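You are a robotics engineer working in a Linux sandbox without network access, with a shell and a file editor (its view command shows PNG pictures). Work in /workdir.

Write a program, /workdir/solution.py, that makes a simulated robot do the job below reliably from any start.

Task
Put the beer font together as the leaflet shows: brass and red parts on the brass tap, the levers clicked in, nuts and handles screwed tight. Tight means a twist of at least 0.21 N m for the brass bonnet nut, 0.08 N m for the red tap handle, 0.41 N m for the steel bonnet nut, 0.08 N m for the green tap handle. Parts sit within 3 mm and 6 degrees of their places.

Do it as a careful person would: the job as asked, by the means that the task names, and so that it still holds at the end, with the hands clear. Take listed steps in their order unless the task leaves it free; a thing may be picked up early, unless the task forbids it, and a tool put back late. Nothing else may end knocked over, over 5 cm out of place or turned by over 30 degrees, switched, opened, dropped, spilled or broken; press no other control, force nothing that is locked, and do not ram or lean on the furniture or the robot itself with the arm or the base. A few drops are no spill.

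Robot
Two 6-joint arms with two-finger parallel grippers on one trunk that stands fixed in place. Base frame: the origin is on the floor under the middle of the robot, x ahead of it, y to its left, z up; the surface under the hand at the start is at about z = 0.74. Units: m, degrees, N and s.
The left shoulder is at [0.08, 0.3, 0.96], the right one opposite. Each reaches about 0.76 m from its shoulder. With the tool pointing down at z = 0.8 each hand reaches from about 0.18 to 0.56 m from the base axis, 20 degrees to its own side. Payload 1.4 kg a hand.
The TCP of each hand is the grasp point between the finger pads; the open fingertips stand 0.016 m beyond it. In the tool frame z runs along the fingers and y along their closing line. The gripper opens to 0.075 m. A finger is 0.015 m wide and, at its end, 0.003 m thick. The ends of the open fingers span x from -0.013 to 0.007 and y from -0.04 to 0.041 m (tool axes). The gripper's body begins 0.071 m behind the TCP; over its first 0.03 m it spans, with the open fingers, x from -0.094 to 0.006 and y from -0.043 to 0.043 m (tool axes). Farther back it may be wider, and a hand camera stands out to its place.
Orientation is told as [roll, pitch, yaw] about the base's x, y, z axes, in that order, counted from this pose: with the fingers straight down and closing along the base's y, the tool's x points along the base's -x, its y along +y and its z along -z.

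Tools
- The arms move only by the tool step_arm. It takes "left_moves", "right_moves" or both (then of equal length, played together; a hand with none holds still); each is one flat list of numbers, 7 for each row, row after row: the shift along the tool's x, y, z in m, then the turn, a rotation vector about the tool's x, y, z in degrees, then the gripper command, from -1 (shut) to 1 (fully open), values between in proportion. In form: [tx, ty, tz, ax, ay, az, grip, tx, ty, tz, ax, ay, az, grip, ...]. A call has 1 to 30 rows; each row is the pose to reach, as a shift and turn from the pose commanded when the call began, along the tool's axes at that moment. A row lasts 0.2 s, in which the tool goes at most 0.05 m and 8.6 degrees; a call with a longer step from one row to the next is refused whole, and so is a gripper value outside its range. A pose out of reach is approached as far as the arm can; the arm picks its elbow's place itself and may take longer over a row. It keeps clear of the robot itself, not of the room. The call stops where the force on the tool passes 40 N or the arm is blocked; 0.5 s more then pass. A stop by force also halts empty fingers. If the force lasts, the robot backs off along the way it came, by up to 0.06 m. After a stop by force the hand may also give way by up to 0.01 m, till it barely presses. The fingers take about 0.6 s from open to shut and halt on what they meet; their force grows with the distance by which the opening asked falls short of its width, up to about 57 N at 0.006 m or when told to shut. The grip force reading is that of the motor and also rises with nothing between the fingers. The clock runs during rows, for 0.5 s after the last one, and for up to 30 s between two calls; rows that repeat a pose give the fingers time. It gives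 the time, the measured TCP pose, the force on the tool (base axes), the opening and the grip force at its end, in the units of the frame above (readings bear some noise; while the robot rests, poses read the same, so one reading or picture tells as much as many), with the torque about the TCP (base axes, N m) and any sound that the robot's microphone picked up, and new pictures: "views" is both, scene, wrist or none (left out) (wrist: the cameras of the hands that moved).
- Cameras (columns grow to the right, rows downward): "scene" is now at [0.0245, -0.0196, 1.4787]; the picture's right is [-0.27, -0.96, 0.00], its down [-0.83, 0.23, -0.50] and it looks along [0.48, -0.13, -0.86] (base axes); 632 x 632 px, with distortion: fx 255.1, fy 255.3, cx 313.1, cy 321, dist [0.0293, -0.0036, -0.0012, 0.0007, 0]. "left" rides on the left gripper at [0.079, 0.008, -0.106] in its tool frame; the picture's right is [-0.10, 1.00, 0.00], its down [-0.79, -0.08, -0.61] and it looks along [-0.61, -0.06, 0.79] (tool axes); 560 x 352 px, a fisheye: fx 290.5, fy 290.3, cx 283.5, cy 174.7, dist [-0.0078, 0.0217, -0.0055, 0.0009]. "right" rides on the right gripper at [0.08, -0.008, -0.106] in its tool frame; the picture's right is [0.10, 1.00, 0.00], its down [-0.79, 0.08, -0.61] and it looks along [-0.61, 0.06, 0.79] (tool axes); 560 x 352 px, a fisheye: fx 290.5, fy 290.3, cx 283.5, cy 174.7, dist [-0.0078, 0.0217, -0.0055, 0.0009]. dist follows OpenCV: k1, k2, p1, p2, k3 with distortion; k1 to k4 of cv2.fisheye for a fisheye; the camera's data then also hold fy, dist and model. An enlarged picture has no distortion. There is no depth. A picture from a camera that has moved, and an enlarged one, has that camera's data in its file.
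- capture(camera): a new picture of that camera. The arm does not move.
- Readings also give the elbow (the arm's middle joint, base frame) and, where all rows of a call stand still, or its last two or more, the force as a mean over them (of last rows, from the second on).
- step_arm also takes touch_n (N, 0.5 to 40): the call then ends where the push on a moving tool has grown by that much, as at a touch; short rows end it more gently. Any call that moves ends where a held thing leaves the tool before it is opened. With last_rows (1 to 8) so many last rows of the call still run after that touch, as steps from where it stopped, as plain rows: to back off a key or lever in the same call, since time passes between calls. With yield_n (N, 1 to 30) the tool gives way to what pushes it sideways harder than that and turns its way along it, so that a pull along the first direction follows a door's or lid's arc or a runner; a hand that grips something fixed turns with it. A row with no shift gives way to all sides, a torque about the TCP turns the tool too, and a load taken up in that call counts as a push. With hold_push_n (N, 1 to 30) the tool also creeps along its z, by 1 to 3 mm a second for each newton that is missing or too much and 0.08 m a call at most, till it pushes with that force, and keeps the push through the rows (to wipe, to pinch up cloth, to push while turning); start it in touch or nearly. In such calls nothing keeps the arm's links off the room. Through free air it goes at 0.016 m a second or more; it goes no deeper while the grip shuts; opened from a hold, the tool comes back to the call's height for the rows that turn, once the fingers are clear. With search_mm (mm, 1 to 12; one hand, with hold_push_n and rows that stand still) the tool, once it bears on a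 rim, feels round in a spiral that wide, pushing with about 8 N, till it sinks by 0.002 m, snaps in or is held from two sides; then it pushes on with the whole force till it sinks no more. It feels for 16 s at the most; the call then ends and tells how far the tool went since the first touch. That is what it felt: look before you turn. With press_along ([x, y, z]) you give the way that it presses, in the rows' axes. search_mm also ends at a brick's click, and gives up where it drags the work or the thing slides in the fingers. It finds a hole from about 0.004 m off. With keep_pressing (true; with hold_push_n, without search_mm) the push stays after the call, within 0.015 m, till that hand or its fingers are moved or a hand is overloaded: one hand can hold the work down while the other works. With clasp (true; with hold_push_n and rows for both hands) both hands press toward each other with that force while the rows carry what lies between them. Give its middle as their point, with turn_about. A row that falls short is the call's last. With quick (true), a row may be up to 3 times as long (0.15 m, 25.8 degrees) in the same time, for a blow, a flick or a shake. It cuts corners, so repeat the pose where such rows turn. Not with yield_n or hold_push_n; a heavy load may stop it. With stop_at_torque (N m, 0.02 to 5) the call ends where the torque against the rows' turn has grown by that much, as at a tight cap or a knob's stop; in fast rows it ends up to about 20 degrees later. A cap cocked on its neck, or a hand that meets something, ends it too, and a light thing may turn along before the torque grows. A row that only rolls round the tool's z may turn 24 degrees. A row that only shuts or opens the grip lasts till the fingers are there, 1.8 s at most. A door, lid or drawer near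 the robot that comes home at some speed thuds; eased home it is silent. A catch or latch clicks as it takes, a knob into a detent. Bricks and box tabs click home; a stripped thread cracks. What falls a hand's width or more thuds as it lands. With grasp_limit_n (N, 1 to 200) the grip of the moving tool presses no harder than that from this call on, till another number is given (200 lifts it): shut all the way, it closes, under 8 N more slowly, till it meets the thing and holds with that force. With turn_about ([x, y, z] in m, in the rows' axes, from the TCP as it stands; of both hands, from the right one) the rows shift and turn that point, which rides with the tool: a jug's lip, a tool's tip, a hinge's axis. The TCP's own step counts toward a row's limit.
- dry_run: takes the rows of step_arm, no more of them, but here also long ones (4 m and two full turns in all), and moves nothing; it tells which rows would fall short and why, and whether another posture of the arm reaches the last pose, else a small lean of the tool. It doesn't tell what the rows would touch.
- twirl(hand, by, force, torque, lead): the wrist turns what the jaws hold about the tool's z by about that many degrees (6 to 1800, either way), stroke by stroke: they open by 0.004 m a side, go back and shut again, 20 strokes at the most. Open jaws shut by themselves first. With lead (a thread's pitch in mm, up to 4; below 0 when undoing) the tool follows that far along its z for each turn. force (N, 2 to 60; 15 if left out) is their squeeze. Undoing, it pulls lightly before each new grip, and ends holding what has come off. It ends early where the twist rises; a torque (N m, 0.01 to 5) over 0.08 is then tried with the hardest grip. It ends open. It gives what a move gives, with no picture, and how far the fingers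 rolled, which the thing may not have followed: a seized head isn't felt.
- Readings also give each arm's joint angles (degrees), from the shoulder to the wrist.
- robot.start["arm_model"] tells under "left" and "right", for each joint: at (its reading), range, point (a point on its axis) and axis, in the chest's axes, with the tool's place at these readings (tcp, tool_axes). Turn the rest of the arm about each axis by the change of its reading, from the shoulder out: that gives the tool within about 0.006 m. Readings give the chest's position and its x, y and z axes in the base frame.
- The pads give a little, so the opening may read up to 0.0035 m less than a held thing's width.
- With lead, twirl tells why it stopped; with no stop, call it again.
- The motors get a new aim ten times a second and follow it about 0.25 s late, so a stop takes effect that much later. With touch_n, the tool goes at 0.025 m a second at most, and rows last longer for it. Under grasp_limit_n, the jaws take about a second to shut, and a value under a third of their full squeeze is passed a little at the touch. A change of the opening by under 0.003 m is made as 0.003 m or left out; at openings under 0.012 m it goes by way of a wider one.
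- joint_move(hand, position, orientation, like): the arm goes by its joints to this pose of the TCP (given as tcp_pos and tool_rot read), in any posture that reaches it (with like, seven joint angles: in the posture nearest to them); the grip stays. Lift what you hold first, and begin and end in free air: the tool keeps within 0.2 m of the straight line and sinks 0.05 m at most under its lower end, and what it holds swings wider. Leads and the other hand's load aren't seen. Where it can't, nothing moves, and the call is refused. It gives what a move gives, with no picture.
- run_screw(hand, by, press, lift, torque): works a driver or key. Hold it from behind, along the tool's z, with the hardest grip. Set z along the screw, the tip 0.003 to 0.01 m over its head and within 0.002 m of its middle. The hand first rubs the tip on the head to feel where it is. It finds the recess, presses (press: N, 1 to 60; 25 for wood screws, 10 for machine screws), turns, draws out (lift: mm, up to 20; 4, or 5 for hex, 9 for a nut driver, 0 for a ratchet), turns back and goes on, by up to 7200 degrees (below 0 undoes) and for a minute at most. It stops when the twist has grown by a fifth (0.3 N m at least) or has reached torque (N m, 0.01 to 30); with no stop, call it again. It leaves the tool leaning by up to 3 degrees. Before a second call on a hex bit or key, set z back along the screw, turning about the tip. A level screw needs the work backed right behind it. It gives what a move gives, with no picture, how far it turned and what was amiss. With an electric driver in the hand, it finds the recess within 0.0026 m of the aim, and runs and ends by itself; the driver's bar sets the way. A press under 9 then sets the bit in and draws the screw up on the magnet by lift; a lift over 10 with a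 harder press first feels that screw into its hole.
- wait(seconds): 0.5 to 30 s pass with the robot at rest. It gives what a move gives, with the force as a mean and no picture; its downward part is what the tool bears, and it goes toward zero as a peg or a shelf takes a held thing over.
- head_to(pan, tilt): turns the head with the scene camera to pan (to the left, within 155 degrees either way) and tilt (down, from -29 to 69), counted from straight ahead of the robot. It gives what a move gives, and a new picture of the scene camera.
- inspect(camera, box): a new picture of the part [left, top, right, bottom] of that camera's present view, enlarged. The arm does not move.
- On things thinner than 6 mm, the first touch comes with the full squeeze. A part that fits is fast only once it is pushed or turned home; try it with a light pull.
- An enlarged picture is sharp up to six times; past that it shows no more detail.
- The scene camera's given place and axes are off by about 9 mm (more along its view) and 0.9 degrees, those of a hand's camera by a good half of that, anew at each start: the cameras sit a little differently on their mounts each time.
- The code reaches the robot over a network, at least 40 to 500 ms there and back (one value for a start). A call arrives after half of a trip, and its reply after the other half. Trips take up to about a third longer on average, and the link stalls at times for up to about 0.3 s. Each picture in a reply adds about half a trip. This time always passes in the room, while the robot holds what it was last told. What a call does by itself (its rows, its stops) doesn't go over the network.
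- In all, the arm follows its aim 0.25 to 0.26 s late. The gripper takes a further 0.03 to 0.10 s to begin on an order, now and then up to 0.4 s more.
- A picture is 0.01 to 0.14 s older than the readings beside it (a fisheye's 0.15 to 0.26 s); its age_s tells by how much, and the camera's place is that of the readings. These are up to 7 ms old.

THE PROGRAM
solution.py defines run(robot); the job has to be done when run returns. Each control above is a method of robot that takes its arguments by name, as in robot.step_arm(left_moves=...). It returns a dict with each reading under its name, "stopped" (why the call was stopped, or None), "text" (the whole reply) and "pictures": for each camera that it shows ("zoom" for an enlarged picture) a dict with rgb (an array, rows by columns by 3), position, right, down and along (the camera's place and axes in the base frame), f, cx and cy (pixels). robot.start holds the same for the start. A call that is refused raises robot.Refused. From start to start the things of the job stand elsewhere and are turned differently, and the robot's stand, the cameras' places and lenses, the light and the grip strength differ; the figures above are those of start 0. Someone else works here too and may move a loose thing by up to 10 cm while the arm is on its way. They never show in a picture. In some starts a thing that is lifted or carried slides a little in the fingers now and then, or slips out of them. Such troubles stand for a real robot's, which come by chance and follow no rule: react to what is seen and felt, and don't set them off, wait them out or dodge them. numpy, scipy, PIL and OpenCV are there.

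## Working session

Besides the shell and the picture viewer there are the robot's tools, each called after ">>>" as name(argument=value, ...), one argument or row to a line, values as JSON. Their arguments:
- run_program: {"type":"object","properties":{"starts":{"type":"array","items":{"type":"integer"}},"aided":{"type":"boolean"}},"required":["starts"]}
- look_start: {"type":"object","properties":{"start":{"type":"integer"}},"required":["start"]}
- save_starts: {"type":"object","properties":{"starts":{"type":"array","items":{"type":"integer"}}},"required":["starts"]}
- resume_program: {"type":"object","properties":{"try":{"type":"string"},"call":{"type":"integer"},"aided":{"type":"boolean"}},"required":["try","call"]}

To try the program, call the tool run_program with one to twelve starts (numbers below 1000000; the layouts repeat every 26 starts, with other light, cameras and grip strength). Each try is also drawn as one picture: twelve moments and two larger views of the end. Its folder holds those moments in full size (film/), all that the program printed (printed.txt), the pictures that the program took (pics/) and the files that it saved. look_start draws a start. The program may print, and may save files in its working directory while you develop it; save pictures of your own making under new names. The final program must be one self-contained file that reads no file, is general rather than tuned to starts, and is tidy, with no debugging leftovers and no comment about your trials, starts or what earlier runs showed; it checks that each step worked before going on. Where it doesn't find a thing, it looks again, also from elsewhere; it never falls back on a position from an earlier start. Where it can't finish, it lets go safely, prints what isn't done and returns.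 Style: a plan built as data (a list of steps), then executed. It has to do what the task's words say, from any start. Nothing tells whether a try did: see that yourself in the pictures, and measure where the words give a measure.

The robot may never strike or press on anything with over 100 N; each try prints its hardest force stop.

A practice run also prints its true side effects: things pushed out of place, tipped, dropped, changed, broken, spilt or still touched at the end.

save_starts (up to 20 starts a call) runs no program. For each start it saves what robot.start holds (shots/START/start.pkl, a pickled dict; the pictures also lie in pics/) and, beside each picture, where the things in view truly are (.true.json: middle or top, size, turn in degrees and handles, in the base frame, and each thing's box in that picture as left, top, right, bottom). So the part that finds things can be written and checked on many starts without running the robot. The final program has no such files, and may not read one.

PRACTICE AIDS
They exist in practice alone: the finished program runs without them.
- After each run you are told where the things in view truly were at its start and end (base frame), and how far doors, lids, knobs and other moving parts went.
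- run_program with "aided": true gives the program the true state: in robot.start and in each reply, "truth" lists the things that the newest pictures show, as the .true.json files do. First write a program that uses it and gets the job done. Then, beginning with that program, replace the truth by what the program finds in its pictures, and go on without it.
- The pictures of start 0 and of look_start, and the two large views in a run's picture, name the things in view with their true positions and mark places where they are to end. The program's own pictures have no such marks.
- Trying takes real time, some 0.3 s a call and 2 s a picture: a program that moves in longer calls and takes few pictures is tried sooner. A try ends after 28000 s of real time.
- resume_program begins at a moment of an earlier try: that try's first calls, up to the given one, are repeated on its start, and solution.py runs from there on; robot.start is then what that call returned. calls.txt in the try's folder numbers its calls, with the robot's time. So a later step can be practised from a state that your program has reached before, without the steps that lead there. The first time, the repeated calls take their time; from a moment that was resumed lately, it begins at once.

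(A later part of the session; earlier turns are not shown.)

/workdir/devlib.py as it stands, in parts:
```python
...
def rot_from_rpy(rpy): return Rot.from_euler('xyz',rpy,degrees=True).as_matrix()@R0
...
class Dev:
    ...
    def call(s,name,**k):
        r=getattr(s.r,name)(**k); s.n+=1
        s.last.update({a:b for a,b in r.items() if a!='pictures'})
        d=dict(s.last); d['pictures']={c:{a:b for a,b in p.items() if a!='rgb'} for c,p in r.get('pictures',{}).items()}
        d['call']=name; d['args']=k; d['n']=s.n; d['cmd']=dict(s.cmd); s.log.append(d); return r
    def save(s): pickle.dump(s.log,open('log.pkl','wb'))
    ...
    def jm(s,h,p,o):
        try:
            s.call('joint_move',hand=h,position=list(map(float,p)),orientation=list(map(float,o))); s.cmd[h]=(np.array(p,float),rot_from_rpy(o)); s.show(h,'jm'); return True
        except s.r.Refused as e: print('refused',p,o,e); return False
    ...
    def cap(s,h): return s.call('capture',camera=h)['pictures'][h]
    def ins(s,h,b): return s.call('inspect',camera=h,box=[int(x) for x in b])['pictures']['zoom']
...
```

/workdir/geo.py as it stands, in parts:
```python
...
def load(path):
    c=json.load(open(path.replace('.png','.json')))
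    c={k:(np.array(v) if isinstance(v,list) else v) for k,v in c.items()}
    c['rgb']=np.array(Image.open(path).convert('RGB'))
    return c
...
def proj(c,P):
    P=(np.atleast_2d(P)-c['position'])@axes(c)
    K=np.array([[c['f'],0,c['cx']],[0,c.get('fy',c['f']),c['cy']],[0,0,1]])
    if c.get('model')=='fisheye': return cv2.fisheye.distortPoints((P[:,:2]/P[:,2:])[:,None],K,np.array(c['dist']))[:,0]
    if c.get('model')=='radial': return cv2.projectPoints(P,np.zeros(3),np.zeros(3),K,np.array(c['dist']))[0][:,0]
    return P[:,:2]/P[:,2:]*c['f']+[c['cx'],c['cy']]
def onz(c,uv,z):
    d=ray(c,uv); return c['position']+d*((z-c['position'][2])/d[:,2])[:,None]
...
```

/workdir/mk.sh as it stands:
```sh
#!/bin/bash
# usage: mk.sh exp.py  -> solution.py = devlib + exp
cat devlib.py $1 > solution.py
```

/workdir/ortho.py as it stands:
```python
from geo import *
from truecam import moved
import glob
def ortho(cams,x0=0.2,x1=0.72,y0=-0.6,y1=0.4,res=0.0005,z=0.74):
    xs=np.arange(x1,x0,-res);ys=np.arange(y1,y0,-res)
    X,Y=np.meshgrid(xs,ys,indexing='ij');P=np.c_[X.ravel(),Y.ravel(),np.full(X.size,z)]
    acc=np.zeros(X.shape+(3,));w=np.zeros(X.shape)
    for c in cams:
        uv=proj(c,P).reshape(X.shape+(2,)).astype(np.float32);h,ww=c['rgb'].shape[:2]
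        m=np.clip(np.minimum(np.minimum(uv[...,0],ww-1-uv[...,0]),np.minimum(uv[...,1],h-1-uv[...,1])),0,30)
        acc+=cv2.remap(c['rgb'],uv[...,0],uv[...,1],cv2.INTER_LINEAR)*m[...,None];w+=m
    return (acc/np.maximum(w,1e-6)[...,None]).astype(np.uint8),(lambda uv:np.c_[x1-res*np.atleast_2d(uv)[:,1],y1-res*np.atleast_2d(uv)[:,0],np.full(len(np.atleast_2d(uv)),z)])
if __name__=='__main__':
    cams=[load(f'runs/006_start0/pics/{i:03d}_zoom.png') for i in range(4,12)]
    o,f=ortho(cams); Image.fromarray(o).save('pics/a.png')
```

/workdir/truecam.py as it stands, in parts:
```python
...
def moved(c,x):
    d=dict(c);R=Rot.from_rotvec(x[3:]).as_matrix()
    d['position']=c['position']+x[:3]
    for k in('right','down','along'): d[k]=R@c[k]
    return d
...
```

View /workdir/pics/a.png

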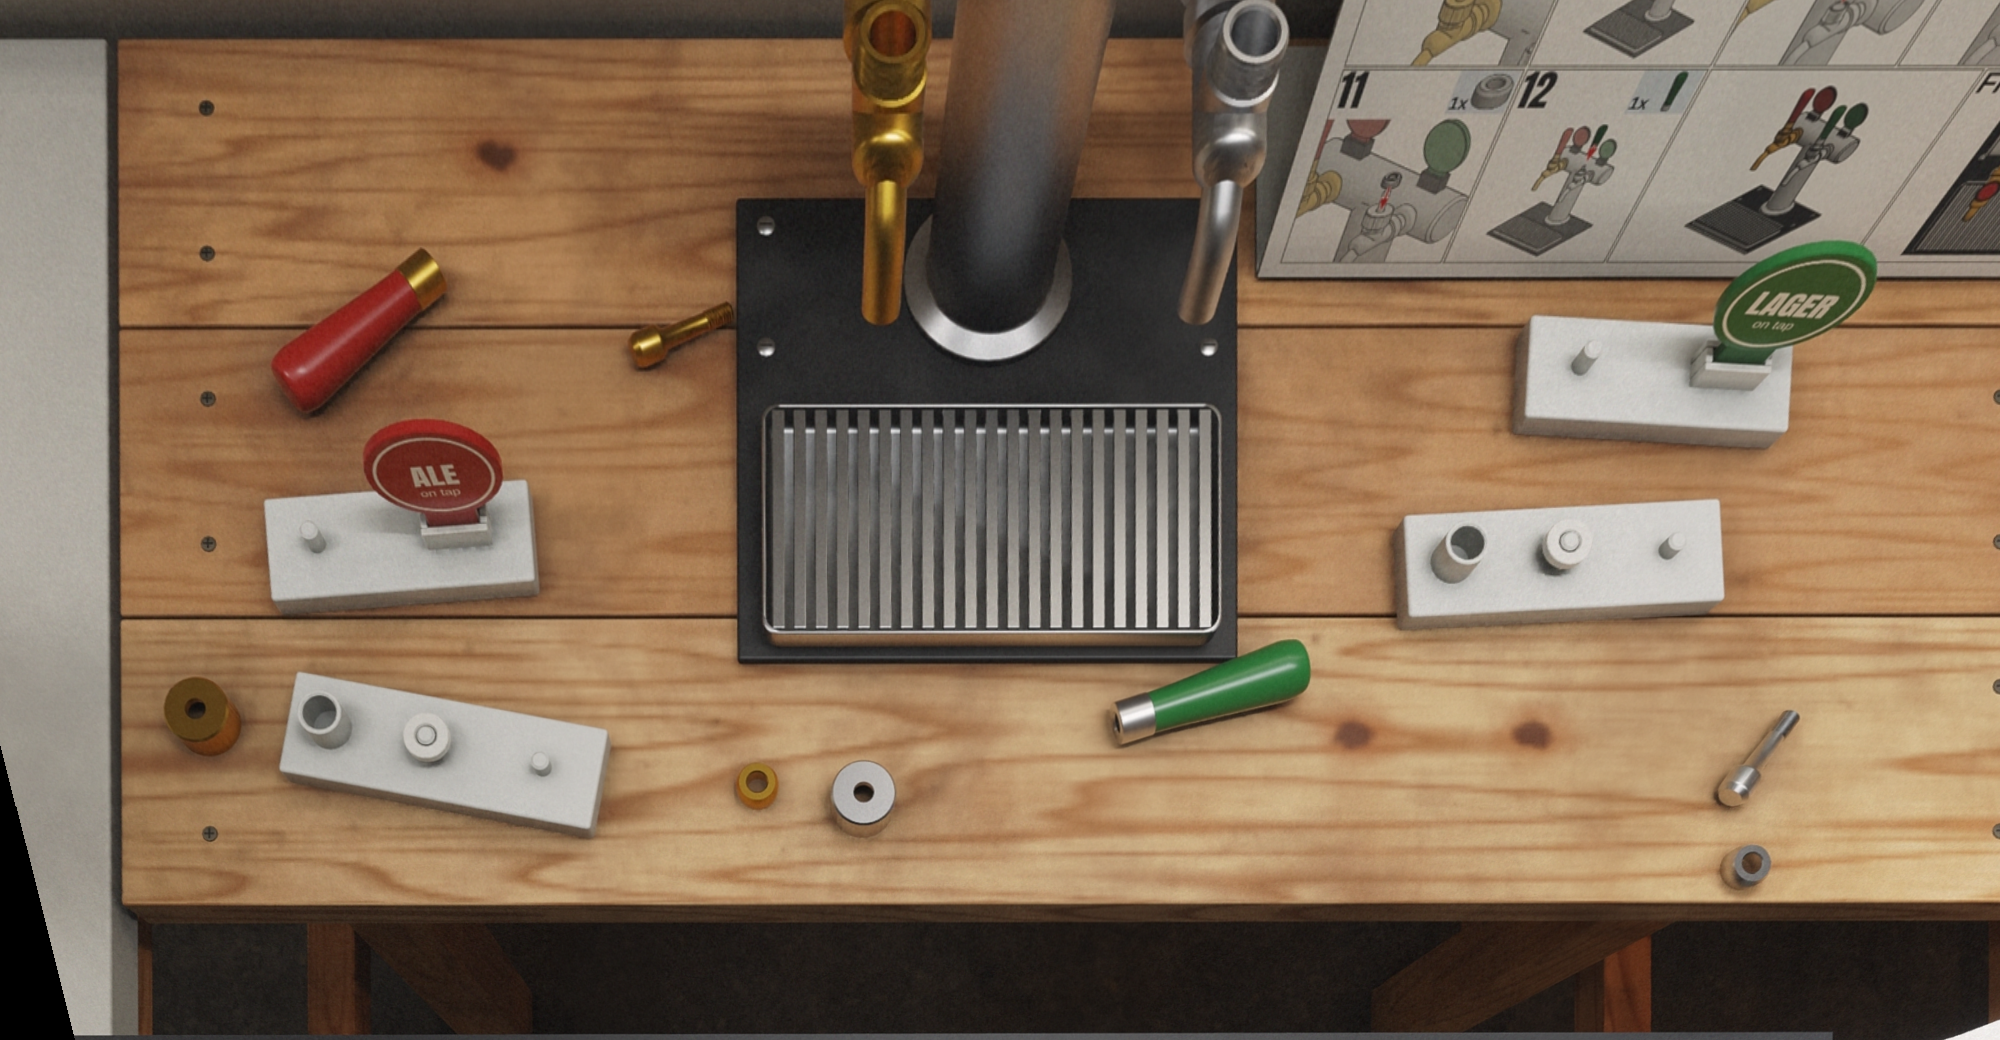

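```bash
cd /workdir; cat > cal0.py <<'EOF'
from ortho import *
from scipy.optimize import least_squares
from scipy.spatial.transform import Rotation as Rot
import pickle
np.set_printoptions(precision=2,suppress=True,linewidth=200)
cams=[load(f'runs/006_start0/pics/{i:03d}_zoom.png') for i in range(4,12)]
o,f=ortho(cams)
L=[((197,708),(0.346,0.3,0.758)),((426,737),(0.328,0.184,0.770)),((757,781),(0.313,0.025,0.750)),((863,791),(0.305,-0.027,0.758)),((1568,544),(0.42,-0.368,0.77)),((1752,863),(0.272,-0.469,0.75)),((432,474),(0.429,0.171,0.808)),((1795,302),(0.506,-0.449,0.808))]
c=cams[0]
uv=proj(c,f(np.array([l[0] for l in L])));P=np.array([l[1] for l in L])
def res(x): return np.r_[(proj(moved(c,x),P)-uv).ravel(),x[:3]/0.01,x[3:]/0.02]
r=least_squares(res,np.zeros(6),x_scale=0.01);print(r.x[:3]*1000,np.degrees(r.x[3:]),r.fun)
X=r.x
cams=[moved(c,X) for c in cams]
o,f=ortho(cams)
pickle.dump((X,cams),open('cal0.pkl','wb'))
g=cv2.cvtColor(o,cv2.COLOR_RGB2GRAY)
def prep(g):
    g=np.log(g.astype(np.float32)+10); return cv2.GaussianBlur(g,(0,0),1.5)-cv2.GaussianBlur(g,(0,0),10)
G=prep(g)
def locate(h):
    x=np.zeros(6)
    for it,rad in enumerate((60,16,8)):
        hh=moved(h,x)
        xs=np.arange(0.72,0.2,-0.0005);ys=np.arange(0.4,-0.6,-0.0005)
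        Xg,Yg=np.meshgrid(xs,ys,indexing='ij');Pg=np.c_[Xg.ravel(),Yg.ravel(),np.full(Xg.size,0.74)]
        ok=((Pg-hh['position'])@hh['along']>0.03)&(np.linalg.norm(Pg-hh['position'],axis=1)<0.45)
        u=proj(hh,Pg).astype(np.float32);u[~ok]=-10;u=u.reshape(Xg.shape+(2,))
        w=cv2.remap(h['rgb'],u[...,0],u[...,1],cv2.INTER_LINEAR)
        hs=cv2.cvtColor(w,cv2.COLOR_RGB2HSV);wood=(hs[...,1]>50)&(hs[...,2]>50)&(hs[...,0]>4)&(hs[...,0]<22)
        W=prep(cv2.cvtColor(w,cv2.COLOR_RGB2GRAY));A=[];B=[];s=32
        for y in range(s+rad,G.shape[0]-s-rad,24):
            for xx in range(s+rad,G.shape[1]-s-rad,24):
                if wood[y-s-8:y+s+8,xx-s-8:xx+s+8].mean()<0.95: continue
                m=cv2.matchTemplate(G[y-s-rad:y+s+rad+1,xx-s-rad:xx+s+rad+1],W[y-s:y+s+1,xx-s:xx+s+1],cv2.TM_CCOEFF_NORMED)
                _,v,_,(i,j)=cv2.minMaxLoc(m)
                if v>0.6 and 0<i<2*rad and 0<j<2*rad: A.append(u[y,xx]);B.append(f((xx+i-rad,y+j-rad))[0])
        A=np.array(A);B=np.array(B)
        if len(A)<10: return None
        r=least_squares(lambda x:np.r_[(proj(moved(h,x),B)-A).ravel(),x[:3]/0.02,x[3:]/0.1],x,loss='cauchy',f_scale=(5,1.5,0.7)[it],x_scale=0.01);x=r.x
    return x,len(A),np.median(np.abs(r.fun))
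if __name__=='__main__':
  log=[d for d in pickle.load(open('runs/006_start0/log.pkl','rb')) if d['call']=='capture']
  import kin
  for d,fn in zip(log,sorted(glob.glob('runs/006_start0/pics/*_left.png'))[1:]):
    h=load(fn);r=locate(h)
    if r is None: print('none');continue
    x=r[0];Rt=kin.rot_from_rpy(d['left_tool_rot']);dR=Rot.from_rotvec(x[3:]).as_matrix()
    tcp=h['position']+x[:3]+dR@(np.array(d['left_tcp_pos'])-h['position'])
    print(np.array(d['left_joint angles'])[kin.J].round(0),'cam dp',x[:3]*1000,'rot(base)',np.degrees(x[3:]),'rot(tool)',Rt.T@np.degrees(x[3:]),'tcp',(tcp-d['left_tcp_pos'])*1000,r[1],round(r[2],2))
EOF
time python3 cal0.py
```

```text
[-3.84  3.29  9.06] [ 0.04  0.8  -0.05] [-0.85  0.3   0.62 -2.22 -0.18  0.6  -0.76  0.44  1.99 -2.41 -0.44  0.41  0.44  1.68 -0.8   1.19 -0.38  0.33  0.91  0.04  0.7  -0.05]
[ 7. 28. 92. 60. 90.  7.] cam dp [-3.47  2.4   7.03] rot(base) [-1.05  0.07 -0.05] rot(tool) [1.06 0.06 0.05] tcp [-3.6   0.38  7.12] 249 0.07
[ 28.  27. 100.  54.  90.  -2.] cam dp [-2.76  3.35  5.08] rot(base) [-0.87  0.47  0.07] rot(tool) [ 0.98 -0.02 -0.06] tcp [-3.57  1.82  5.26] 278 0.12
[ 21.  22. 107.  52.  90.  60.] cam dp [-3.08 -0.27  7.3 ] rot(base) [-0.78  0.14  0.08] rot(tool) [ 0.51  0.6  -0.08] tcp [-3.4  -1.62  6.54] 184 0.27
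[ 34.  21. 108.  51.  90. -65.] cam dp [0.92 4.41 2.58] rot(base) [-0.82  0.57  0.06] rot(tool) [ 0.42 -0.91 -0.06] tcp [-0.05  2.87  3.91] 220 0.17
[46. 47. 66. 69. 91.  2.] cam dp [-0.7   5.75  4.12] rot(base) [-0.32  0.6   0.53] rot(tool) [ 0.66  0.23 -0.5 ] tcp [-1.33  5.61  3.9 ] 291 0.1
[ 46.  22. 102.  31.  91.   2.] cam dp [-3.43  6.9   2.22] rot(base) [-0.22  0.6  -0.25] rot(tool) [ 0.63  0.27 -0.01] tcp [-4.48  6.32  1.75] 235 0.05
[50. 46. 63. 45. 90.  0.] cam dp [-2.89  7.16  1.37] rot(base) [-0.11  0.67 -0.29] rot(tool) [0.65 0.35 0.02] tcp [-4.11  6.69  0.74] 199 0.07
[45. 44. 66. 42. 79.  4.] cam dp [-4.46  6.34  0.55] rot(base) [-0.54  0.77 -0.76] rot(tool) [1.15 0.29 0.19] tcp [-6.51  4.96  0.59] 154 0.08
[42. 38. 72. 42. 72.  2.] cam dp [-4.07  6.35  1.09] rot(base) [-0.52  0.67 -0.85] rot(tool) [1.12 0.3  0.3 ] tcp [-6.25  4.98  1.34] 100 0.09
[36. 20. 77. 57. 90.  2.] cam dp [-5.55  8.59  0.99] rot(base) [-0.91  0.4  -0.47] rot(tool) [ 1.08 -0.2   0.01] tcp [-6.59  6.86  1.56] 64 0.31
[ 37.   8. 109.  23.  91.   2.] cam dp [-6.28  5.89  1.55] rot(base) [-0.23  0.44 -0.53] rot(tool) [0.67 0.24 0.13] tcp [-7.27  4.85  1.09] 88 0.07
[ 7. 28. 92. 60. 90.  7.] cam dp [-3.45  3.33  6.67] rot(base) [-0.97  0.03  0.12] rot(tool) [ 0.97  0.03 -0.12] tcp [-3.5   1.69  6.77] 235 0.08
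real	0m14.726s
user	0m21.435s
sys	0m1.187s
```

```bash
cd /workdir; cat > t1.py <<'EOF'
from geo import *
import glob
np.set_printoptions(precision=2,suppress=True,linewidth=200)
fs=sorted(glob.glob('runs/006_start0/pics/*_zoom.png'))[8:]
c0=load(fs[0]);print(c0['f'])
P=onz(c0,[(280,280)],0.757)
print(P)
g0=cv2.cvtColor(c0['rgb'],cv2.COLOR_RGB2GRAY).astype(np.float32)
for f in fs:
    c=load(f);g=cv2.cvtColor(c['rgb'],cv2.COLOR_RGB2GRAY).astype(np.float32)
    m=cv2.matchTemplate(g,g0[100:460,100:460],cv2.TM_CCOEFF_NORMED);_,v,_,(i,j)=cv2.minMaxLoc(m)
    pred=proj(c,P)[0]-280
    print((c['position']-c0['position'])*1000,'seen',i-100,j-100,'pred',pred,'diff',np.array([i-100,j-100])-pred,round(v,2))
Image.fromarray(c0['rgb']).save('pics/a.png')
EOF
python3 t1.py
```

```text
1731.3
[[ 0.57 -0.06  0.76]]
[0. 0. 0.] seen 0 0 pred [-0.04  0.02] diff [ 0.04 -0.02] 1.0
[ 0.7  0.9 -0.1] seen -9 -1 pred [-9.2  0.1] diff [ 0.2 -1.1] 1.0
[ 1.8  1.1 -0.1] seen -14 -6 pred [-15.22  -2.84] diff [ 1.22 -3.16] 1.0
[ 1.9  1.1 -0.1] seen -15 -7 pred [-15.63  -3.45] diff [ 0.63 -3.55] 1.0
[1.7 1.  0.1] seen -15 -7 pred [-14.51  -5.21] diff [-0.49 -1.79] 1.0
[1.7 1.  0. ] seen -15 -7 pred [-14.39  -4.67] diff [-0.61 -2.33] 1.0
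[1.2 0.2 0.1] seen -15 -7 pred [-5.77 -6.23] diff [-9.23 -0.77] 1.0
[0.6 1.6 0.1] seen -15 0 pred [-13.11  -0.16] diff [-1.89  0.16] 1.0
[ 0.5  2.3 -0.2] seen -16 4 pred [-16.26   4.12] diff [ 0.26 -0.12] 1.0
[ 0.3  3.4 -0.3] seen -20 8 pred [-21.59   8.32] diff [ 1.59 -0.32] 1.0
[ 0.1  3.  -0.2] seen -20 7 pred [-17.51   6.57] diff [-2.49  0.43] 1.0
[ 0.1  2.5 -0.2] seen -21 5 pred [-14.14   4.68] diff [-6.86  0.32] 1.0
[ 0.5  0.8 -0.1] seen -20 -4 pred [-5.92 -4.04] diff [-14.08   0.04] 1.0
[0.6 0.9 0.5] seen -21 -10 pred [ -7.41 -10.42] diff [-13.59   0.42] 1.0
[1.7 0.4 1.5] seen -21 -25 pred [ -8.86 -24.6 ] diff [-12.14  -0.4 ] 0.99
[1.6 0.5 2.5] seen -21 -25 pred [-10.58 -26.69] diff [-10.42   1.69] 0.99
[1.5 0.2 2.4] seen -21 -27 pred [ -7.86 -26.53] diff [-13.14  -0.47] 0.99
[0.9 0.4 1.9] seen -18 -22 pred [ -5.4  -19.91] diff [-12.6   -2.09] 0.99
[1.  0.4 1.6] seen -18 -21 pred [ -5.81 -18.26] diff [-12.19  -2.74] 0.99
```

```bash
cd /workdir; cat > e2.py <<'EOF'
def run(robot):
    d=Dev(robot); d.show=lambda *a,**k:None
    d.jm('right',[0.25,-0.55,1.0],[0,0,-50])
    d.jm('left',[0.25,0.55,1.0],[0,0,50])
    r=d.call('head_to',pan=0,tilt=60)
    c=r['pictures']['scene']
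    import cv2
    for x in (0.59,0.37):
        for y in (0.33,0.09,-0.15,-0.42):
            P=(np.array([x,y,0.74])-c['position'])@np.array([c['right'],c['down'],c['along']]).T
            u,v=P[:2]/P[2]*c['f']+[c['cx'],c['cy']]
            w=c['f']*0.16/P[2]
            d.ins('scene',[u-w,v-w,u+w,v+w])
    for h,s in (('left',1),('right',-1)):
        for p,o in [([0.40,0.30,0.90],[0,0,0]),([0.38,0.3,0.90],[0,0,-60]),([0.38,0.3,0.90],[0,0,70]),([0.42,0.3,0.92],[0,-25,0]),([0.33,0.25,0.92],[20,10,-10]),
                ([0.28,0.05,0.90],[0,0,-45]),([0.30,0.05,1.0],[0,-25,-45]),([0.35,0.2,0.98],[-25,-20,-30]),([0.45,0.25,1.02],[0,-30,-10]),([0.40,0.30,0.90],[0,0,0]),([0.25,0.55,1.0],[0,0,50])]:
            if d.jm(h,np.array(p)*[1,s,1],np.array(o)*[s,1,s]) and p[1]<0.5:
                d.call('wait',seconds=0.5); d.cap(h)
    d.save()
EOF
./mk.sh e2.py
```

```text
(no output)
```

>>> run_program(
  starts=[1,2,3,4,5,6],
  aided=true,
)

```text
start 1: the program ran to its end; ended at 64 s after 73 calls; force stops 0; side effects: none; picture: runs/007_start1/film.png
truly, at the start (base frame, m): white bearing ring middle [0.39, 0.185, 0.767], turned 90.0 degrees; brass collar middle [0.409, 0.293, 0.745], turned 42.0 degrees; red beer badge middle [0.612, 0.101, 0.797], turned -109.0 degrees; white bearing ring middle [0.449, -0.424, 0.767], turned 88.0 degrees; steel collar middle [0.341, -0.492, 0.745], turned 50.0 degrees; green beer badge middle [0.537, -0.492, 0.797], turned -96.0 degrees; brass tap lever middle [0.337, 0.189, 0.746], turned 100.0 degrees; brass bonnet nut middle [0.356, 0.042, 0.749], turned 167.0 degrees; red tap handle middle [0.569, 0.267, 0.752], turned -168.0 degrees; steel tap lever middle [0.338, -0.343, 0.746], turned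 -163.0 degrees; steel bonnet nut middle [0.491, -0.308, 0.749], turned 99.0 degrees; green tap handle middle [0.445, -0.274, 0.752], turned 99.0 degrees; brass parts holder middle [0.39, 0.18, 0.757], turned -90.0 degrees; steel parts holder middle [0.449, -0.429, 0.757], turned -92.0 degrees; green badge holder middle [0.54, -0.462, 0.755], turned -96.0 degrees; leaflet middle [0.674, -0.435, 0.888], turned -90.0 degrees
truly, at the end (base frame, m): white bearing ring middle [0.39, 0.185, 0.767], turned 90.0 degrees; brass collar middle [0.409, 0.293, 0.745], turned 42.0 degrees; red beer badge middle [0.612, 0.101, 0.797], turned -109.0 degrees; white bearing ring middle [0.449, -0.424, 0.767], turned 88.0 degrees; steel collar middle [0.341, -0.492, 0.745], turned 50.0 degrees; green beer badge middle [0.537, -0.492, 0.797], turned -96.0 degrees; brass tap lever middle [0.337, 0.189, 0.746], turned 100.0 degrees; brass bonnet nut middle [0.356, 0.042, 0.749], turned 167.0 degrees; red tap handle middle [0.569, 0.267, 0.752], turned -168.0 degrees; steel tap lever middle [0.338, -0.343, 0.746], turned -163.0 degrees; steel bonnet nut middle [0.491, -0.308, 0.749], turned 99.0 degrees; green tap handle middle [0.445, -0.274, 0.752], turned 99.0 degrees; folded teal t-shirt middle [0.257, 0.601, 0.79], turned -90.0 degrees; folded teal t-shirt middle [0.256, 0.596, 0.77], turned -89.0 degrees; folded teal t-shirt middle [0.261, 0.602, 0.75], turned -91.0 degrees; brush strip middle [0.344, -0.712, 0.826], turned -90.0 degrees

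start 2: the program ran to its end; ended at 66 s after 73 calls; force stops 0; side effects: none; picture: runs/007_start2/film.png
truly, at the start (base frame, m): white bearing ring middle [0.396, 0.168, 0.767], turned 100.0 degrees; brass collar middle [0.348, -0.034, 0.745], turned 83.0 degrees; red beer badge middle [0.528, 0.065, 0.797], turned -64.0 degrees; white bearing ring middle [0.364, -0.397, 0.767], turned 80.0 degrees; steel collar middle [0.425, -0.572, 0.745], turned -14.0 degrees; green beer badge middle [0.502, -0.485, 0.797], turned -91.0 degrees; brass tap lever middle [0.361, -0.084, 0.746], turned 170.0 degrees; brass bonnet nut middle [0.559, 0.269, 0.749], turned 152.0 degrees; red tap handle middle [0.595, 0.209, 0.752], turned -174.0 degrees; steel tap lever middle [0.392, -0.025, 0.746], turned -158.0 degrees; steel bonnet nut middle [0.569, -0.314, 0.749], turned -27.0 degrees; green tap handle middle [0.322, -0.201, 0.751], turned 145.0 degrees; steel parts holder middle [0.363, -0.402, 0.757], turned -100.0 degrees; brass parts holder middle [0.396, 0.163, 0.757], turned -80.0 degrees; green badge holder middle [0.502, -0.455, 0.755], turned -91.0 degrees; red badge holder middle [0.515, 0.092, 0.755], turned -64.0 degrees
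truly, at the end (base frame, m): white bearing ring middle [0.396, 0.168, 0.767], turned 100.0 degrees; brass collar middle [0.348, -0.034, 0.745], turned 83.0 degrees; red beer badge middle [0.528, 0.065, 0.797], turned -64.0 degrees; white bearing ring middle [0.364, -0.397, 0.767], turned 80.0 degrees; steel collar middle [0.425, -0.572, 0.745], turned -14.0 degrees; green beer badge middle [0.502, -0.485, 0.797], turned -91.0 degrees; brass tap lever middle [0.361, -0.084, 0.746], turned 170.0 degrees; brass bonnet nut middle [0.559, 0.269, 0.749], turned 152.0 degrees; red tap handle middle [0.595, 0.209, 0.752], turned -174.0 degrees; steel tap lever middle [0.392, -0.025, 0.746], turned -158.0 degrees; steel bonnet nut middle [0.569, -0.314, 0.749], turned -27.0 degrees; green tap handle middle [0.322, -0.201, 0.751], turned 145.0 degrees; folded teal t-shirt middle [0.257, 0.551, 0.79], turned -90.0 degrees; folded teal t-shirt middle [0.256, 0.546, 0.77], turned -89.0 degrees; folded teal t-shirt middle [0.261, 0.552, 0.75], turned -91.0 degrees; brush strip middle [0.344, -0.762, 0.826], turned -90.0 degrees

start 3: the program ran to its end; ended at 64 s after 73 calls; force stops 0; side effects: none; picture: runs/007_start3/film.png
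truly, at the start (base frame, m): white bearing ring middle [0.366, 0.318, 0.767], turned 86.0 degrees; brass collar middle [0.527, 0.213, 0.745], turned -56.0 degrees; red beer badge middle [0.509, 0.31, 0.797], turned -75.0 degrees; white bearing ring middle [0.405, -0.282, 0.767], turned 97.0 degrees; steel collar middle [0.565, -0.226, 0.745], turned 109.0 degrees; green beer badge middle [0.526, -0.39, 0.797], turned -68.0 degrees; brass tap lever middle [0.574, 0.292, 0.746], turned -158.0 degrees; brass bonnet nut middle [0.407, 0.18, 0.749], turned 121.0 degrees; red tap handle middle [0.473, 0.176, 0.752], turned -68.0 degrees; steel tap lever middle [0.33, -0.193, 0.746], turned -61.0 degrees; steel bonnet nut middle [0.364, 0.115, 0.749], turned -164.0 degrees; green tap handle middle [0.438, -0.194, 0.752], turned 56.0 degrees; steel parts holder middle [0.406, -0.287, 0.757], turned -83.0 degrees; brass parts holder middle [0.365, 0.313, 0.757], turned -94.0 degrees; red badge holder middle [0.501, 0.339, 0.755], turned -75.0 degrees; green badge holder middle [0.515, -0.362, 0.755], turned -68.0 degrees
truly, at the end (base frame, m): white bearing ring middle [0.366, 0.318, 0.767], turned 86.0 degrees; brass collar middle [0.527, 0.213, 0.745], turned -56.0 degrees; red beer badge middle [0.509, 0.31, 0.797], turned -75.0 degrees; white bearing ring middle [0.405, -0.282, 0.767], turned 97.0 degrees; steel collar middle [0.565, -0.226, 0.745], turned 109.0 degrees; green beer badge middle [0.526, -0.39, 0.797], turned -68.0 degrees; brass tap lever middle [0.574, 0.292, 0.746], turned -158.0 degrees; brass bonnet nut middle [0.407, 0.18, 0.749], turned 121.0 degrees; red tap handle middle [0.473, 0.176, 0.752], turned -68.0 degrees; steel tap lever middle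 [0.33, -0.193, 0.746], turned -61.0 degrees; steel bonnet nut middle [0.364, 0.115, 0.749], turned -164.0 degrees; green tap handle middle [0.438, -0.194, 0.752], turned 56.0 degrees; brush strip middle [0.344, -0.612, 0.826], turned -90.0 degrees; brush strip middle [0.344, -0.664, 0.826], turned -90.0 degrees; brush strip middle [0.344, -0.716, 0.826], turned -90.0 degrees; folded teal t-shirt middle [0.257, 0.701, 0.79], turned -90.0 degrees

start 4: the program ran to its end; ended at 53 s after 73 calls; force stops 0; side effects: none; picture: runs/007_start4/film.png
truly, at the start (base frame, m): white bearing ring middle [0.332, 0.292, 0.767], turned 94.0 degrees; brass collar middle [0.319, 0.408, 0.745], turned -15.0 degrees; red beer badge middle [0.432, 0.254, 0.797], turned -108.0 degrees; white bearing ring middle [0.364, -0.231, 0.767], turned 94.0 degrees; steel collar middle [0.533, -0.268, 0.745], turned -128.0 degrees; green beer badge middle [0.446, -0.258, 0.797], turned -87.0 degrees; brass tap lever middle [0.369, 0.119, 0.749], turned 158.0 degrees; brass bonnet nut middle [0.525, 0.306, 0.749], turned 77.0 degrees; red tap handle middle [0.302, 0.145, 0.752], turned 86.0 degrees; steel tap lever middle [0.326, -0.223, 0.755], turned 149.0 degrees; steel bonnet nut middle [0.302, -0.088, 0.749], turned -1.0 degrees; green tap handle middle [0.286, 0.006, 0.752], turned 143.0 degrees; red badge holder middle [0.442, 0.283, 0.755], turned -108.0 degrees; brass parts holder middle [0.333, 0.287, 0.757], turned -86.0 degrees; steel parts holder middle [0.365, -0.236, 0.757], turned -86.0 degrees; green badge holder middle [0.445, -0.228, 0.755], turned -87.0 degrees
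truly, at the end (base frame, m): white bearing ring middle [0.332, 0.292, 0.767], turned 94.0 degrees; brass collar middle [0.319, 0.408, 0.745], turned -15.0 degrees; red beer badge middle [0.432, 0.254, 0.797], turned -108.0 degrees; white bearing ring middle [0.364, -0.231, 0.767], turned 94.0 degrees; steel collar middle [0.533, -0.268, 0.745], turned -128.0 degrees; green beer badge middle [0.446, -0.258, 0.797], turned -87.0 degrees; brass tap lever middle [0.369, 0.119, 0.749], turned 158.0 degrees; brass bonnet nut middle [0.525, 0.306, 0.749], turned 77.0 degrees; red tap handle middle [0.302, 0.145, 0.752], turned 86.0 degrees; steel tap lever middle [0.326, -0.223, 0.755], turned 149.0 degrees; steel bonnet nut middle [0.302, -0.088, 0.749], turned -1.0 degrees; green tap handle middle [0.286, 0.006, 0.752], turned 143.0 degrees; brush strip middle [0.294, -0.612, 0.826], turned -90.0 degrees; brush strip middle [0.294, -0.664, 0.826], turned -90.0 degrees; brush strip middle [0.294, -0.716, 0.826], turned -90.0 degrees; folded teal t-shirt middle [0.207, 0.701, 0.79], turned -90.0 degrees

start 5: the program ran to its end; ended at 56 s after 73 calls; force stops 0; side effects: none; picture: runs/007_start5/film.png
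truly, at the start (base frame, m): white bearing ring middle [0.41, 0.139, 0.767], turned 87.0 degrees; brass collar middle [0.522, 0.079, 0.745], turned -65.0 degrees; red beer badge middle [0.633, 0.131, 0.797], turned -55.0 degrees; white bearing ring middle [0.399, -0.421, 0.767], turned 91.0 degrees; steel collar middle [0.485, -0.497, 0.745], turned -80.0 degrees; green beer badge middle [0.574, -0.533, 0.797], turned -111.0 degrees; brass tap lever middle [0.363, -0.046, 0.745], turned 113.0 degrees; brass bonnet nut middle [0.446, -0.153, 0.749], turned -88.0 degrees; red tap handle middle [0.631, -0.001, 0.756], turned 21.0 degrees; steel tap lever middle [0.378, -0.32, 0.746], turned 178.0 degrees; steel bonnet nut middle [0.39, -0.114, 0.749], turned -136.0 degrees; green tap handle middle [0.458, -0.087, 0.765], turned 120.0 degrees; steel parts holder middle [0.4, -0.426, 0.757], turned -89.0 degrees; brass parts holder middle [0.41, 0.134, 0.757], turned -93.0 degrees; folded teal t-shirt middle [0.307, 0.551, 0.79], turned -90.0 degrees; folded teal t-shirt middle [0.306, 0.546, 0.77], turned -89.0 degrees
truly, at the end (base frame, m): white bearing ring middle [0.41, 0.139, 0.767], turned 87.0 degrees; brass collar middle [0.522, 0.079, 0.745], turned -65.0 degrees; red beer badge middle [0.633, 0.131, 0.797], turned -55.0 degrees; white bearing ring middle [0.399, -0.421, 0.767], turned 91.0 degrees; steel collar middle [0.485, -0.497, 0.745], turned -80.0 degrees; green beer badge middle [0.574, -0.533, 0.797], turned -111.0 degrees; brass tap lever middle [0.363, -0.046, 0.745], turned 113.0 degrees; brass bonnet nut middle [0.446, -0.153, 0.749], turned -88.0 degrees; red tap handle middle [0.631, -0.001, 0.756], turned 21.0 degrees; steel tap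 lever middle [0.378, -0.32, 0.746], turned 178.0 degrees; steel bonnet nut middle [0.39, -0.114, 0.749], turned -136.0 degrees; green tap handle middle [0.458, -0.087, 0.765], turned 120.0 degrees; folded teal t-shirt middle [0.307, 0.551, 0.79], turned -90.0 degrees; folded teal t-shirt middle [0.306, 0.546, 0.77], turned -89.0 degrees; folded teal t-shirt middle [0.311, 0.552, 0.75], turned -91.0 degrees; brush strip middle [0.394, -0.762, 0.826], turned -90.0 degrees

start 6: the program ran to its end; ended at 56 s after 73 calls; force stops 0; side effects: none; picture: runs/007_start6/film.png
truly, at the start (base frame, m): white bearing ring middle [0.49, 0.285, 0.767], turned 90.0 degrees; brass collar middle [0.489, 0.381, 0.745], turned 172.0 degrees; red beer badge middle [0.667, 0.287, 0.797], turned -97.0 degrees; white bearing ring middle [0.486, -0.293, 0.767], turned 78.0 degrees; steel collar middle [0.437, -0.172, 0.745], turned -134.0 degrees; green beer badge middle [0.592, -0.339, 0.797], turned -80.0 degrees; brass tap lever middle [0.423, 0.396, 0.746], turned 142.0 degrees; brass bonnet nut middle [0.477, 0.064, 0.749], turned -93.0 degrees; red tap handle middle [0.426, 0.231, 0.752], turned 151.0 degrees; steel tap lever middle [0.488, -0.348, 0.762], turned -135.0 degrees; steel bonnet nut middle [0.556, -0.437, 0.749], turned -179.0 degrees; green tap handle middle [0.605, -0.185, 0.752], turned -134.0 degrees; steel parts holder middle [0.485, -0.298, 0.757], turned -102.0 degrees; brass parts holder middle [0.49, 0.28, 0.757], turned -90.0 degrees; green badge holder middle [0.587, -0.309, 0.755], turned -80.0 degrees; red badge holder middle [0.671, 0.316, 0.755], turned -97.0 degrees
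truly, at the end (base frame, m): white bearing ring middle [0.49, 0.285, 0.767], turned 90.0 degrees; brass collar middle [0.489, 0.381, 0.745], turned 172.0 degrees; red beer badge middle [0.667, 0.287, 0.797], turned -97.0 degrees; white bearing ring middle [0.486, -0.293, 0.767], turned 78.0 degrees; steel collar middle [0.437, -0.172, 0.745], turned -134.0 degrees; green beer badge middle [0.592, -0.339, 0.797], turned -80.0 degrees; brass tap lever middle [0.423, 0.396, 0.746], turned 142.0 degrees; brass bonnet nut middle [0.477, 0.064, 0.749], turned -93.0 degrees; red tap handle middle [0.426, 0.231, 0.752], turned 151.0 degrees; steel tap lever middle [0.488, -0.348, 0.762], turned -135.0 degrees; steel bonnet nut middle [0.556, -0.437, 0.749], turned -179.0 degrees; green tap handle middle [0.605, -0.185, 0.752], turned -134.0 degrees; brush strip middle [0.444, -0.612, 0.826], turned -90.0 degrees; grey pot ring middle [0.275, -0.7, 0.757], turned 90.0 degrees; folded teal t-shirt middle [0.357, 0.701, 0.79], turned -90.0 degrees; brush strip middle [0.444, -0.664, 0.826], turned -90.0 degrees
```

```bash
cd /workdir; ls runs
```

```text
002_start1
003_start0
005_start0
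006_start0
007_start1
007_start2
007_start3
007_start4
007_start5
007_start6
```

```bash
cd /workdir; cat > cal1.py <<'EOF'
from ortho import *
from scipy.optimize import least_squares
from scipy.spatial.transform import Rotation as Rot
import pickle,sys,kin
np.set_printoptions(precision=1,suppress=True,linewidth=200)
RES=0.001
def prep(g):
    g=np.log(g.astype(np.float32)+10); return cv2.GaussianBlur(g,(0,0),1.0)-cv2.GaussianBlur(g,(0,0),6)
xs=np.arange(0.8,0.2,-RES);ys=np.arange(0.5,-0.6,-RES)
Xg,Yg=np.meshgrid(xs,ys,indexing='ij');Pg=np.c_[Xg.ravel(),Yg.ravel(),np.full(Xg.size,0.74)]
def locate(h,G,f):
    x=np.zeros(6)
    for it,rad in enumerate((35,8,4)):
        hh=moved(h,x)
        ok=((Pg-hh['position'])@hh['along']>0.03)&(np.linalg.norm(Pg-hh['position'],axis=1)<0.5)
        u=np.full((len(Pg),2),-10,np.float32);u[ok]=proj(hh,Pg[ok]);u=u.reshape(Xg.shape+(2,))
        w=cv2.remap(h['rgb'],u[...,0],u[...,1],cv2.INTER_LINEAR)
        hs=cv2.cvtColor(w,cv2.COLOR_RGB2HSV);wood=(hs[...,1]>50)&(hs[...,2]>50)&(hs[...,0]>4)&(hs[...,0]<22)
        W=prep(cv2.cvtColor(w,cv2.COLOR_RGB2GRAY));A=[];B=[];s=18
        for y in range(s+rad,G.shape[0]-s-rad,12):
            for xx in range(s+rad,G.shape[1]-s-rad,12):
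                if wood[y-s-4:y+s+4,xx-s-4:xx+s+4].mean()<0.95: continue
                m=cv2.matchTemplate(G[y-s-rad:y+s+rad+1,xx-s-rad:xx+s+rad+1],W[y-s:y+s+1,xx-s:xx+s+1],cv2.TM_CCOEFF_NORMED)
                _,v,_,(i,j)=cv2.minMaxLoc(m)
                if v>0.6 and 0<i<2*rad and 0<j<2*rad:
                    di=0.5*(m[j,i-1]-m[j,i+1])/(m[j,i-1]+m[j,i+1]-2*v-1e-9);dj=0.5*(m[j-1,i]-m[j+1,i])/(m[j-1,i]+m[j+1,i]-2*v-1e-9)
                    A.append(u[y,xx]);B.append(f((xx+i+di-rad,y+j+dj-rad))[0])
        A=np.array(A);B=np.array(B)
        if len(A)<10: return None
        r=least_squares(lambda x:np.r_[(proj(moved(h,x),B)-A).ravel(),x[:3]/0.02,x[3:]/0.1],x,loss='cauchy',f_scale=(5,1.5,0.7)[it],x_scale=0.01);x=r.x
    return x,len(A),np.median(np.abs(r.fun))
if __name__=='__main__':
 for st in sys.argv[1:]:
  D=f'runs/007_start{st}/'
  cams=[load(fn) for fn in sorted(glob.glob(D+'pics/*_zoom.png'))]
  o,f=ortho(cams,0.2,0.8,-0.6,0.5,RES);G=prep(cv2.cvtColor(o,cv2.COLOR_RGB2GRAY));Image.fromarray(o).save(f'pics/ortho{st}.png')
  log=[d for d in pickle.load(open(D+'log.pkl','rb')) if d['call']=='capture']
  out=[]
  for d,fn in zip(log,sorted(glob.glob(D+'pics/*_left.png'))[1:]+sorted(glob.glob(D+'pics/*_right.png'))[1:]):
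    H=d['args']['camera'];h=load(fn);r=locate(h,G,f)
    if r is None: print('none');continue
    x=r[0];Rt=kin.rot_from_rpy(d[H+'_tool_rot']);dR=Rot.from_rotvec(x[3:]).as_matrix()
    tcp=h['position']+x[:3]+dR@(np.array(d[H+'_tcp_pos'])-h['position'])
    h.pop('rgb');out.append((H,d,h,r))
    if st in '123': print(st,H[0],np.array(d[H+'_joint angles'])[kin.J].round(0).astype(int),'rot(tool)',Rt.T@np.degrees(x[3:]),'tcp',(tcp-d[H+'_tcp_pos'])*1000,r[1],round(r[2],2))
  pickle.dump(out,open(f'cal1_{st}.pkl','wb'))
EOF
time python3 cal1.py 1 2 3 4 5 6
```

```text
1 l [ 0 27 90 64 90  0] rot(tool) [-1.   2.  -1.2] tcp [ 1.  13.4 13.9] 337 0.16
1 l [  6  18 102  60  90 -53] rot(tool) [ 1.4  2.3 -1.2] tcp [ 2.2 19.5 13.7] 267 0.18
1 l [ -7  17 104  60  90  63] rot(tool) [-2.2 -0.7 -1.3] tcp [4.9 6.3 9.2] 282 0.12
1 l [  0   8 111  37  90   0] rot(tool) [-1.3  2.2 -1.1] tcp [-4.2 12.1  5.9] 326 0.09
1 l [ 20  23  96  74 108  10] rot(tool) [-1.4  1.3 -0.5] tcp [ 4.6 12.4 14.2] 265 0.16
1 l [48 25 92 63 90  4] rot(tool) [-2.1  1.9 -0.9] tcp [ 7.3 22.2  8.3] 335 0.11
1 l [46  3 98 54 91  2] rot(tool) [ 3.6 -6.6  1.6] tcp [ -5.   67.9 -16.1] 34 0.51
1 l [  6   8  98  66  60 -26] rot(tool) [-0.4  1.9 -2.3] tcp [ 0.1 21.4  7.6] 324 0.12
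1 l [ 7  9 88 53 88 -3] rot(tool) [-1.7  2.3 -1.1] tcp [-3.8 13.8  4.7] 115 0.08
1 l [ 0 27 90 64 90  0] rot(tool) [-1.   2.  -1.1] tcp [ 1.2 13.2 13.6] 331 0.16
1 r [ 0 26 90 63 90  0] rot(tool) [ 0.9 -0.2  0.3] tcp [ 6.9 10.3  1.9] 379 0.15
1 r [  6  18 102  60  90 -53] rot(tool) [0.1 1.1 0.6] tcp [10.   8.9  3.3] 177 0.17
1 r [ -7  17 104  60  90  63] rot(tool) [ 0.9 -0.8  0.2] tcp [ 6.5 13.5  1.1] 198 0.2
1 r [  0   8 111  37  90   0] rot(tool) [0.6 0.2 0.6] tcp [ 5.  10.5 -2.6] 135 0.13
1 r [ 20  23  96  74 108  10] rot(tool) [ 1.6 -0.9  0.5] tcp [10.4  7.9  2.9] 421 0.16
1 r [48 25 92 63 90  4] rot(tool) [2.5 0.5 0.3] tcp [11.   1.9 -0.6] 275 0.18
1 r [46  3 98 54 91  2] rot(tool) [ 2.1  1.  -0.2] tcp [ 6.3  3.9 -3.5] 98 0.34
1 r [  6   8  98  66  60 -26] rot(tool) [0.8 1.  1. ] tcp [ 6.6  5.5 -2. ] 181 0.1
1 r [ 7  9 88 53 88 -3] rot(tool) [ 1.1 -0.7  0.7] tcp [-1.3  8.6 -4.6] 58 0.16
1 r [ 0 26 90 63 90  0] rot(tool) [ 0.9 -0.2  0.4] tcp [7.1 9.3 1.6] 376 0.14
2 l [ 0 26 90 63 90  0] rot(tool) [0.1 0.7 2.4] tcp [-19.4  11.6  -2.7] 221 0.13
2 l [  6  18 102  60  90 -53] rot(tool) [0.8 0.2 2.2] tcp [-18.    7.5  -5. ] 112 0.2
2 l [ -7  17 104  60  90  63] rot(tool) [-0.2  2.5  2.9] tcp [-25.9  20.2  -3.9] 61 0.28
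2 l [  0   8 111  37  90   0] rot(tool) [-0.2  1.1  2.1] tcp [-19.5  12.9  -2.5] 200 0.14
2 l [ 20  23  96  74 108  10] rot(tool) [-0.3  0.5  2.5] tcp [-17.3  12.5  -0. ] 203 0.18
2 l [48 25 92 63 90  4] rot(tool) [-1.   1.   2.2] tcp [-13.8   9.4  -2.9] 225 0.24
2 l [46  3 98 54 90  1] rot(tool) [-0.9  0.4  2.6] tcp [-15.8  10.9  -5.8] 125 0.32
2 l [  6   8  98  66  60 -26] rot(tool) [-0.1  0.6  1.9] tcp [-17.5   7.6  -3.6] 207 0.19
2 l [ 7  9 89 53 88 -3] rot(tool) [-0.6  1.2  2.1] tcp [-16.9  12.   -1.4] 72 0.18
2 l [ 0 26 90 63 90  0] rot(tool) [0.2 0.7 2.2] tcp [-19.4  13.   -2.9] 231 0.13
2 r [ 0 27 90 64 90  0] rot(tool) [ 0.3  1.  -3.9] tcp [-17.9   3.    4.3] 302 0.17
2 r [  6  18 102  60  90 -53] rot(tool) [-0.9  0.6 -3.9] tcp [-17.7   1.    3.6] 186 0.17
2 r [ -7  17 104  60  90  63] rot(tool) [ 1.4  0.  -3.8] tcp [-17.9   3.3   3.6] 175 0.24
2 r [  0   8 111  36  90   0] rot(tool) [ 0.1  1.1 -3.8] tcp [-19.8   3.5   1.4] 161 0.19
2 r [ 20  23  96  75 108  10] rot(tool) [ 0.5  0.5 -4.1] tcp [-16.9   2.9   4.7] 295 0.21
2 r [48 25 93 62 90  4] rot(tool) [ 0.5  1.5 -3.8] tcp [-18.9   1.1   4.1] 200 0.32
2 r [46  3 98 54 90  1] rot(tool) [ 0.2  1.6 -4. ] tcp [-20.6   2.4   2.1] 134 0.17
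2 r [  6   8  98  66  60 -26] rot(tool) [-0.3  1.3 -3.2] tcp [-19.4   0.1   3.4] 114 0.22
none
2 r [ 0 27 90 64 90  0] rot(tool) [ 0.3  1.  -3.7] tcp [-17.9   1.6   4.1] 309 0.18
3 l [ 0 26 90 63 90  0] rot(tool) [0.1 3.3 0.6] tcp [3.9 8.7 1.1] 338 0.11
3 l [  6  18 102  60  90 -53] rot(tool) [2.9 1.8 0.6] tcp [ 0.3 -1.3 -0.2] 235 0.19
3 l [ -7  17 104  60  90  63] rot(tool) [-3.5  1.3  0.5] tcp [-6.1 13.7  0.7] 288 0.16
3 l [  0   8 111  36  90   0] rot(tool) [-0.5  3.8  0.6] tcp [ 0.5  8.  -0.6] 212 0.13
3 l [ 20  23  96  74 108  10] rot(tool) [-0.6  3.4  1.9] tcp [8.4 9.8 3.1] 205 0.12
3 l [48 25 92 63 90  3] rot(tool) [-0.9  3.7  0.6] tcp [ 9.9 11.5 -1.5] 284 0.16
3 l [46  3 98 54 90  1] rot(tool) [-0.9  4.   1.1] tcp [ 6.4 11.3 -4.3] 98 0.12
3 l [  6   8  98  66  60 -26] rot(tool) [ 0.9  2.3 -1.2] tcp [3.8 5.5 0.1] 230 0.08
3 l [ 7  9 88 53 88 -3] rot(tool) [-0.1  3.8  0.7] tcp [ 1.4 11.2 -1.2] 190 0.07
3 l [ 0 27 90 64 90  0] rot(tool) [0.  3.4 0.6] tcp [3.9 9.1 1. ] 332 0.11
3 r [ 0 26 90 64 90  0] rot(tool) [-0.8 -2.2 -4.4] tcp [-6.  16.3 -4.7] 435 0.19
3 r [  6  18 102  60  90 -53] rot(tool) [ 1.1 -2.1 -4.4] tcp [-10.1  14.   -5.9] 85 0.26
3 r [ -7  17 104  60  90  63] rot(tool) [-1.9 -0.7 -4.2] tcp [-0.6 12.2 -2.8] 352 0.13
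3 r [  0   8 111  36  90   0] rot(tool) [-0.9 -2.1 -4.2] tcp [-6.7 16.7 -2.7] 253 0.13
3 r [ 20  23  96  75 108  10] rot(tool) [-1.1 -2.5 -3.8] tcp [-7.1 16.4 -8.2] 504 0.2
3 r [48 25 92 63 90  3] rot(tool) [-0.5 -1.9 -4.4] tcp [-11.8  15.   -4.4] 239 0.14
3 r [46  3 98 54 90  1] rot(tool) [-1.2 -1.5 -4.5] tcp [-10.3  14.5  -1.7] 87 0.13
3 r [  6   8  98  66  60 -26] rot(tool) [-0.1 -1.9 -5.2] tcp [-9.2 12.4 -3.4] 214 0.08
3 r [ 7  9 88 53 88 -3] rot(tool) [-0.8 -2.5 -4.2] tcp [-9.1 15.  -4.7] 21 0.14
3 r [ 0 26 90 63 90  0] rot(tool) [-0.8 -2.2 -4.2] tcp [-5.7 15.4 -4.8] 431 0.19
none
none
none
none
real	0m50.371s
user	1m29.965s
sys	0m2.380s
```

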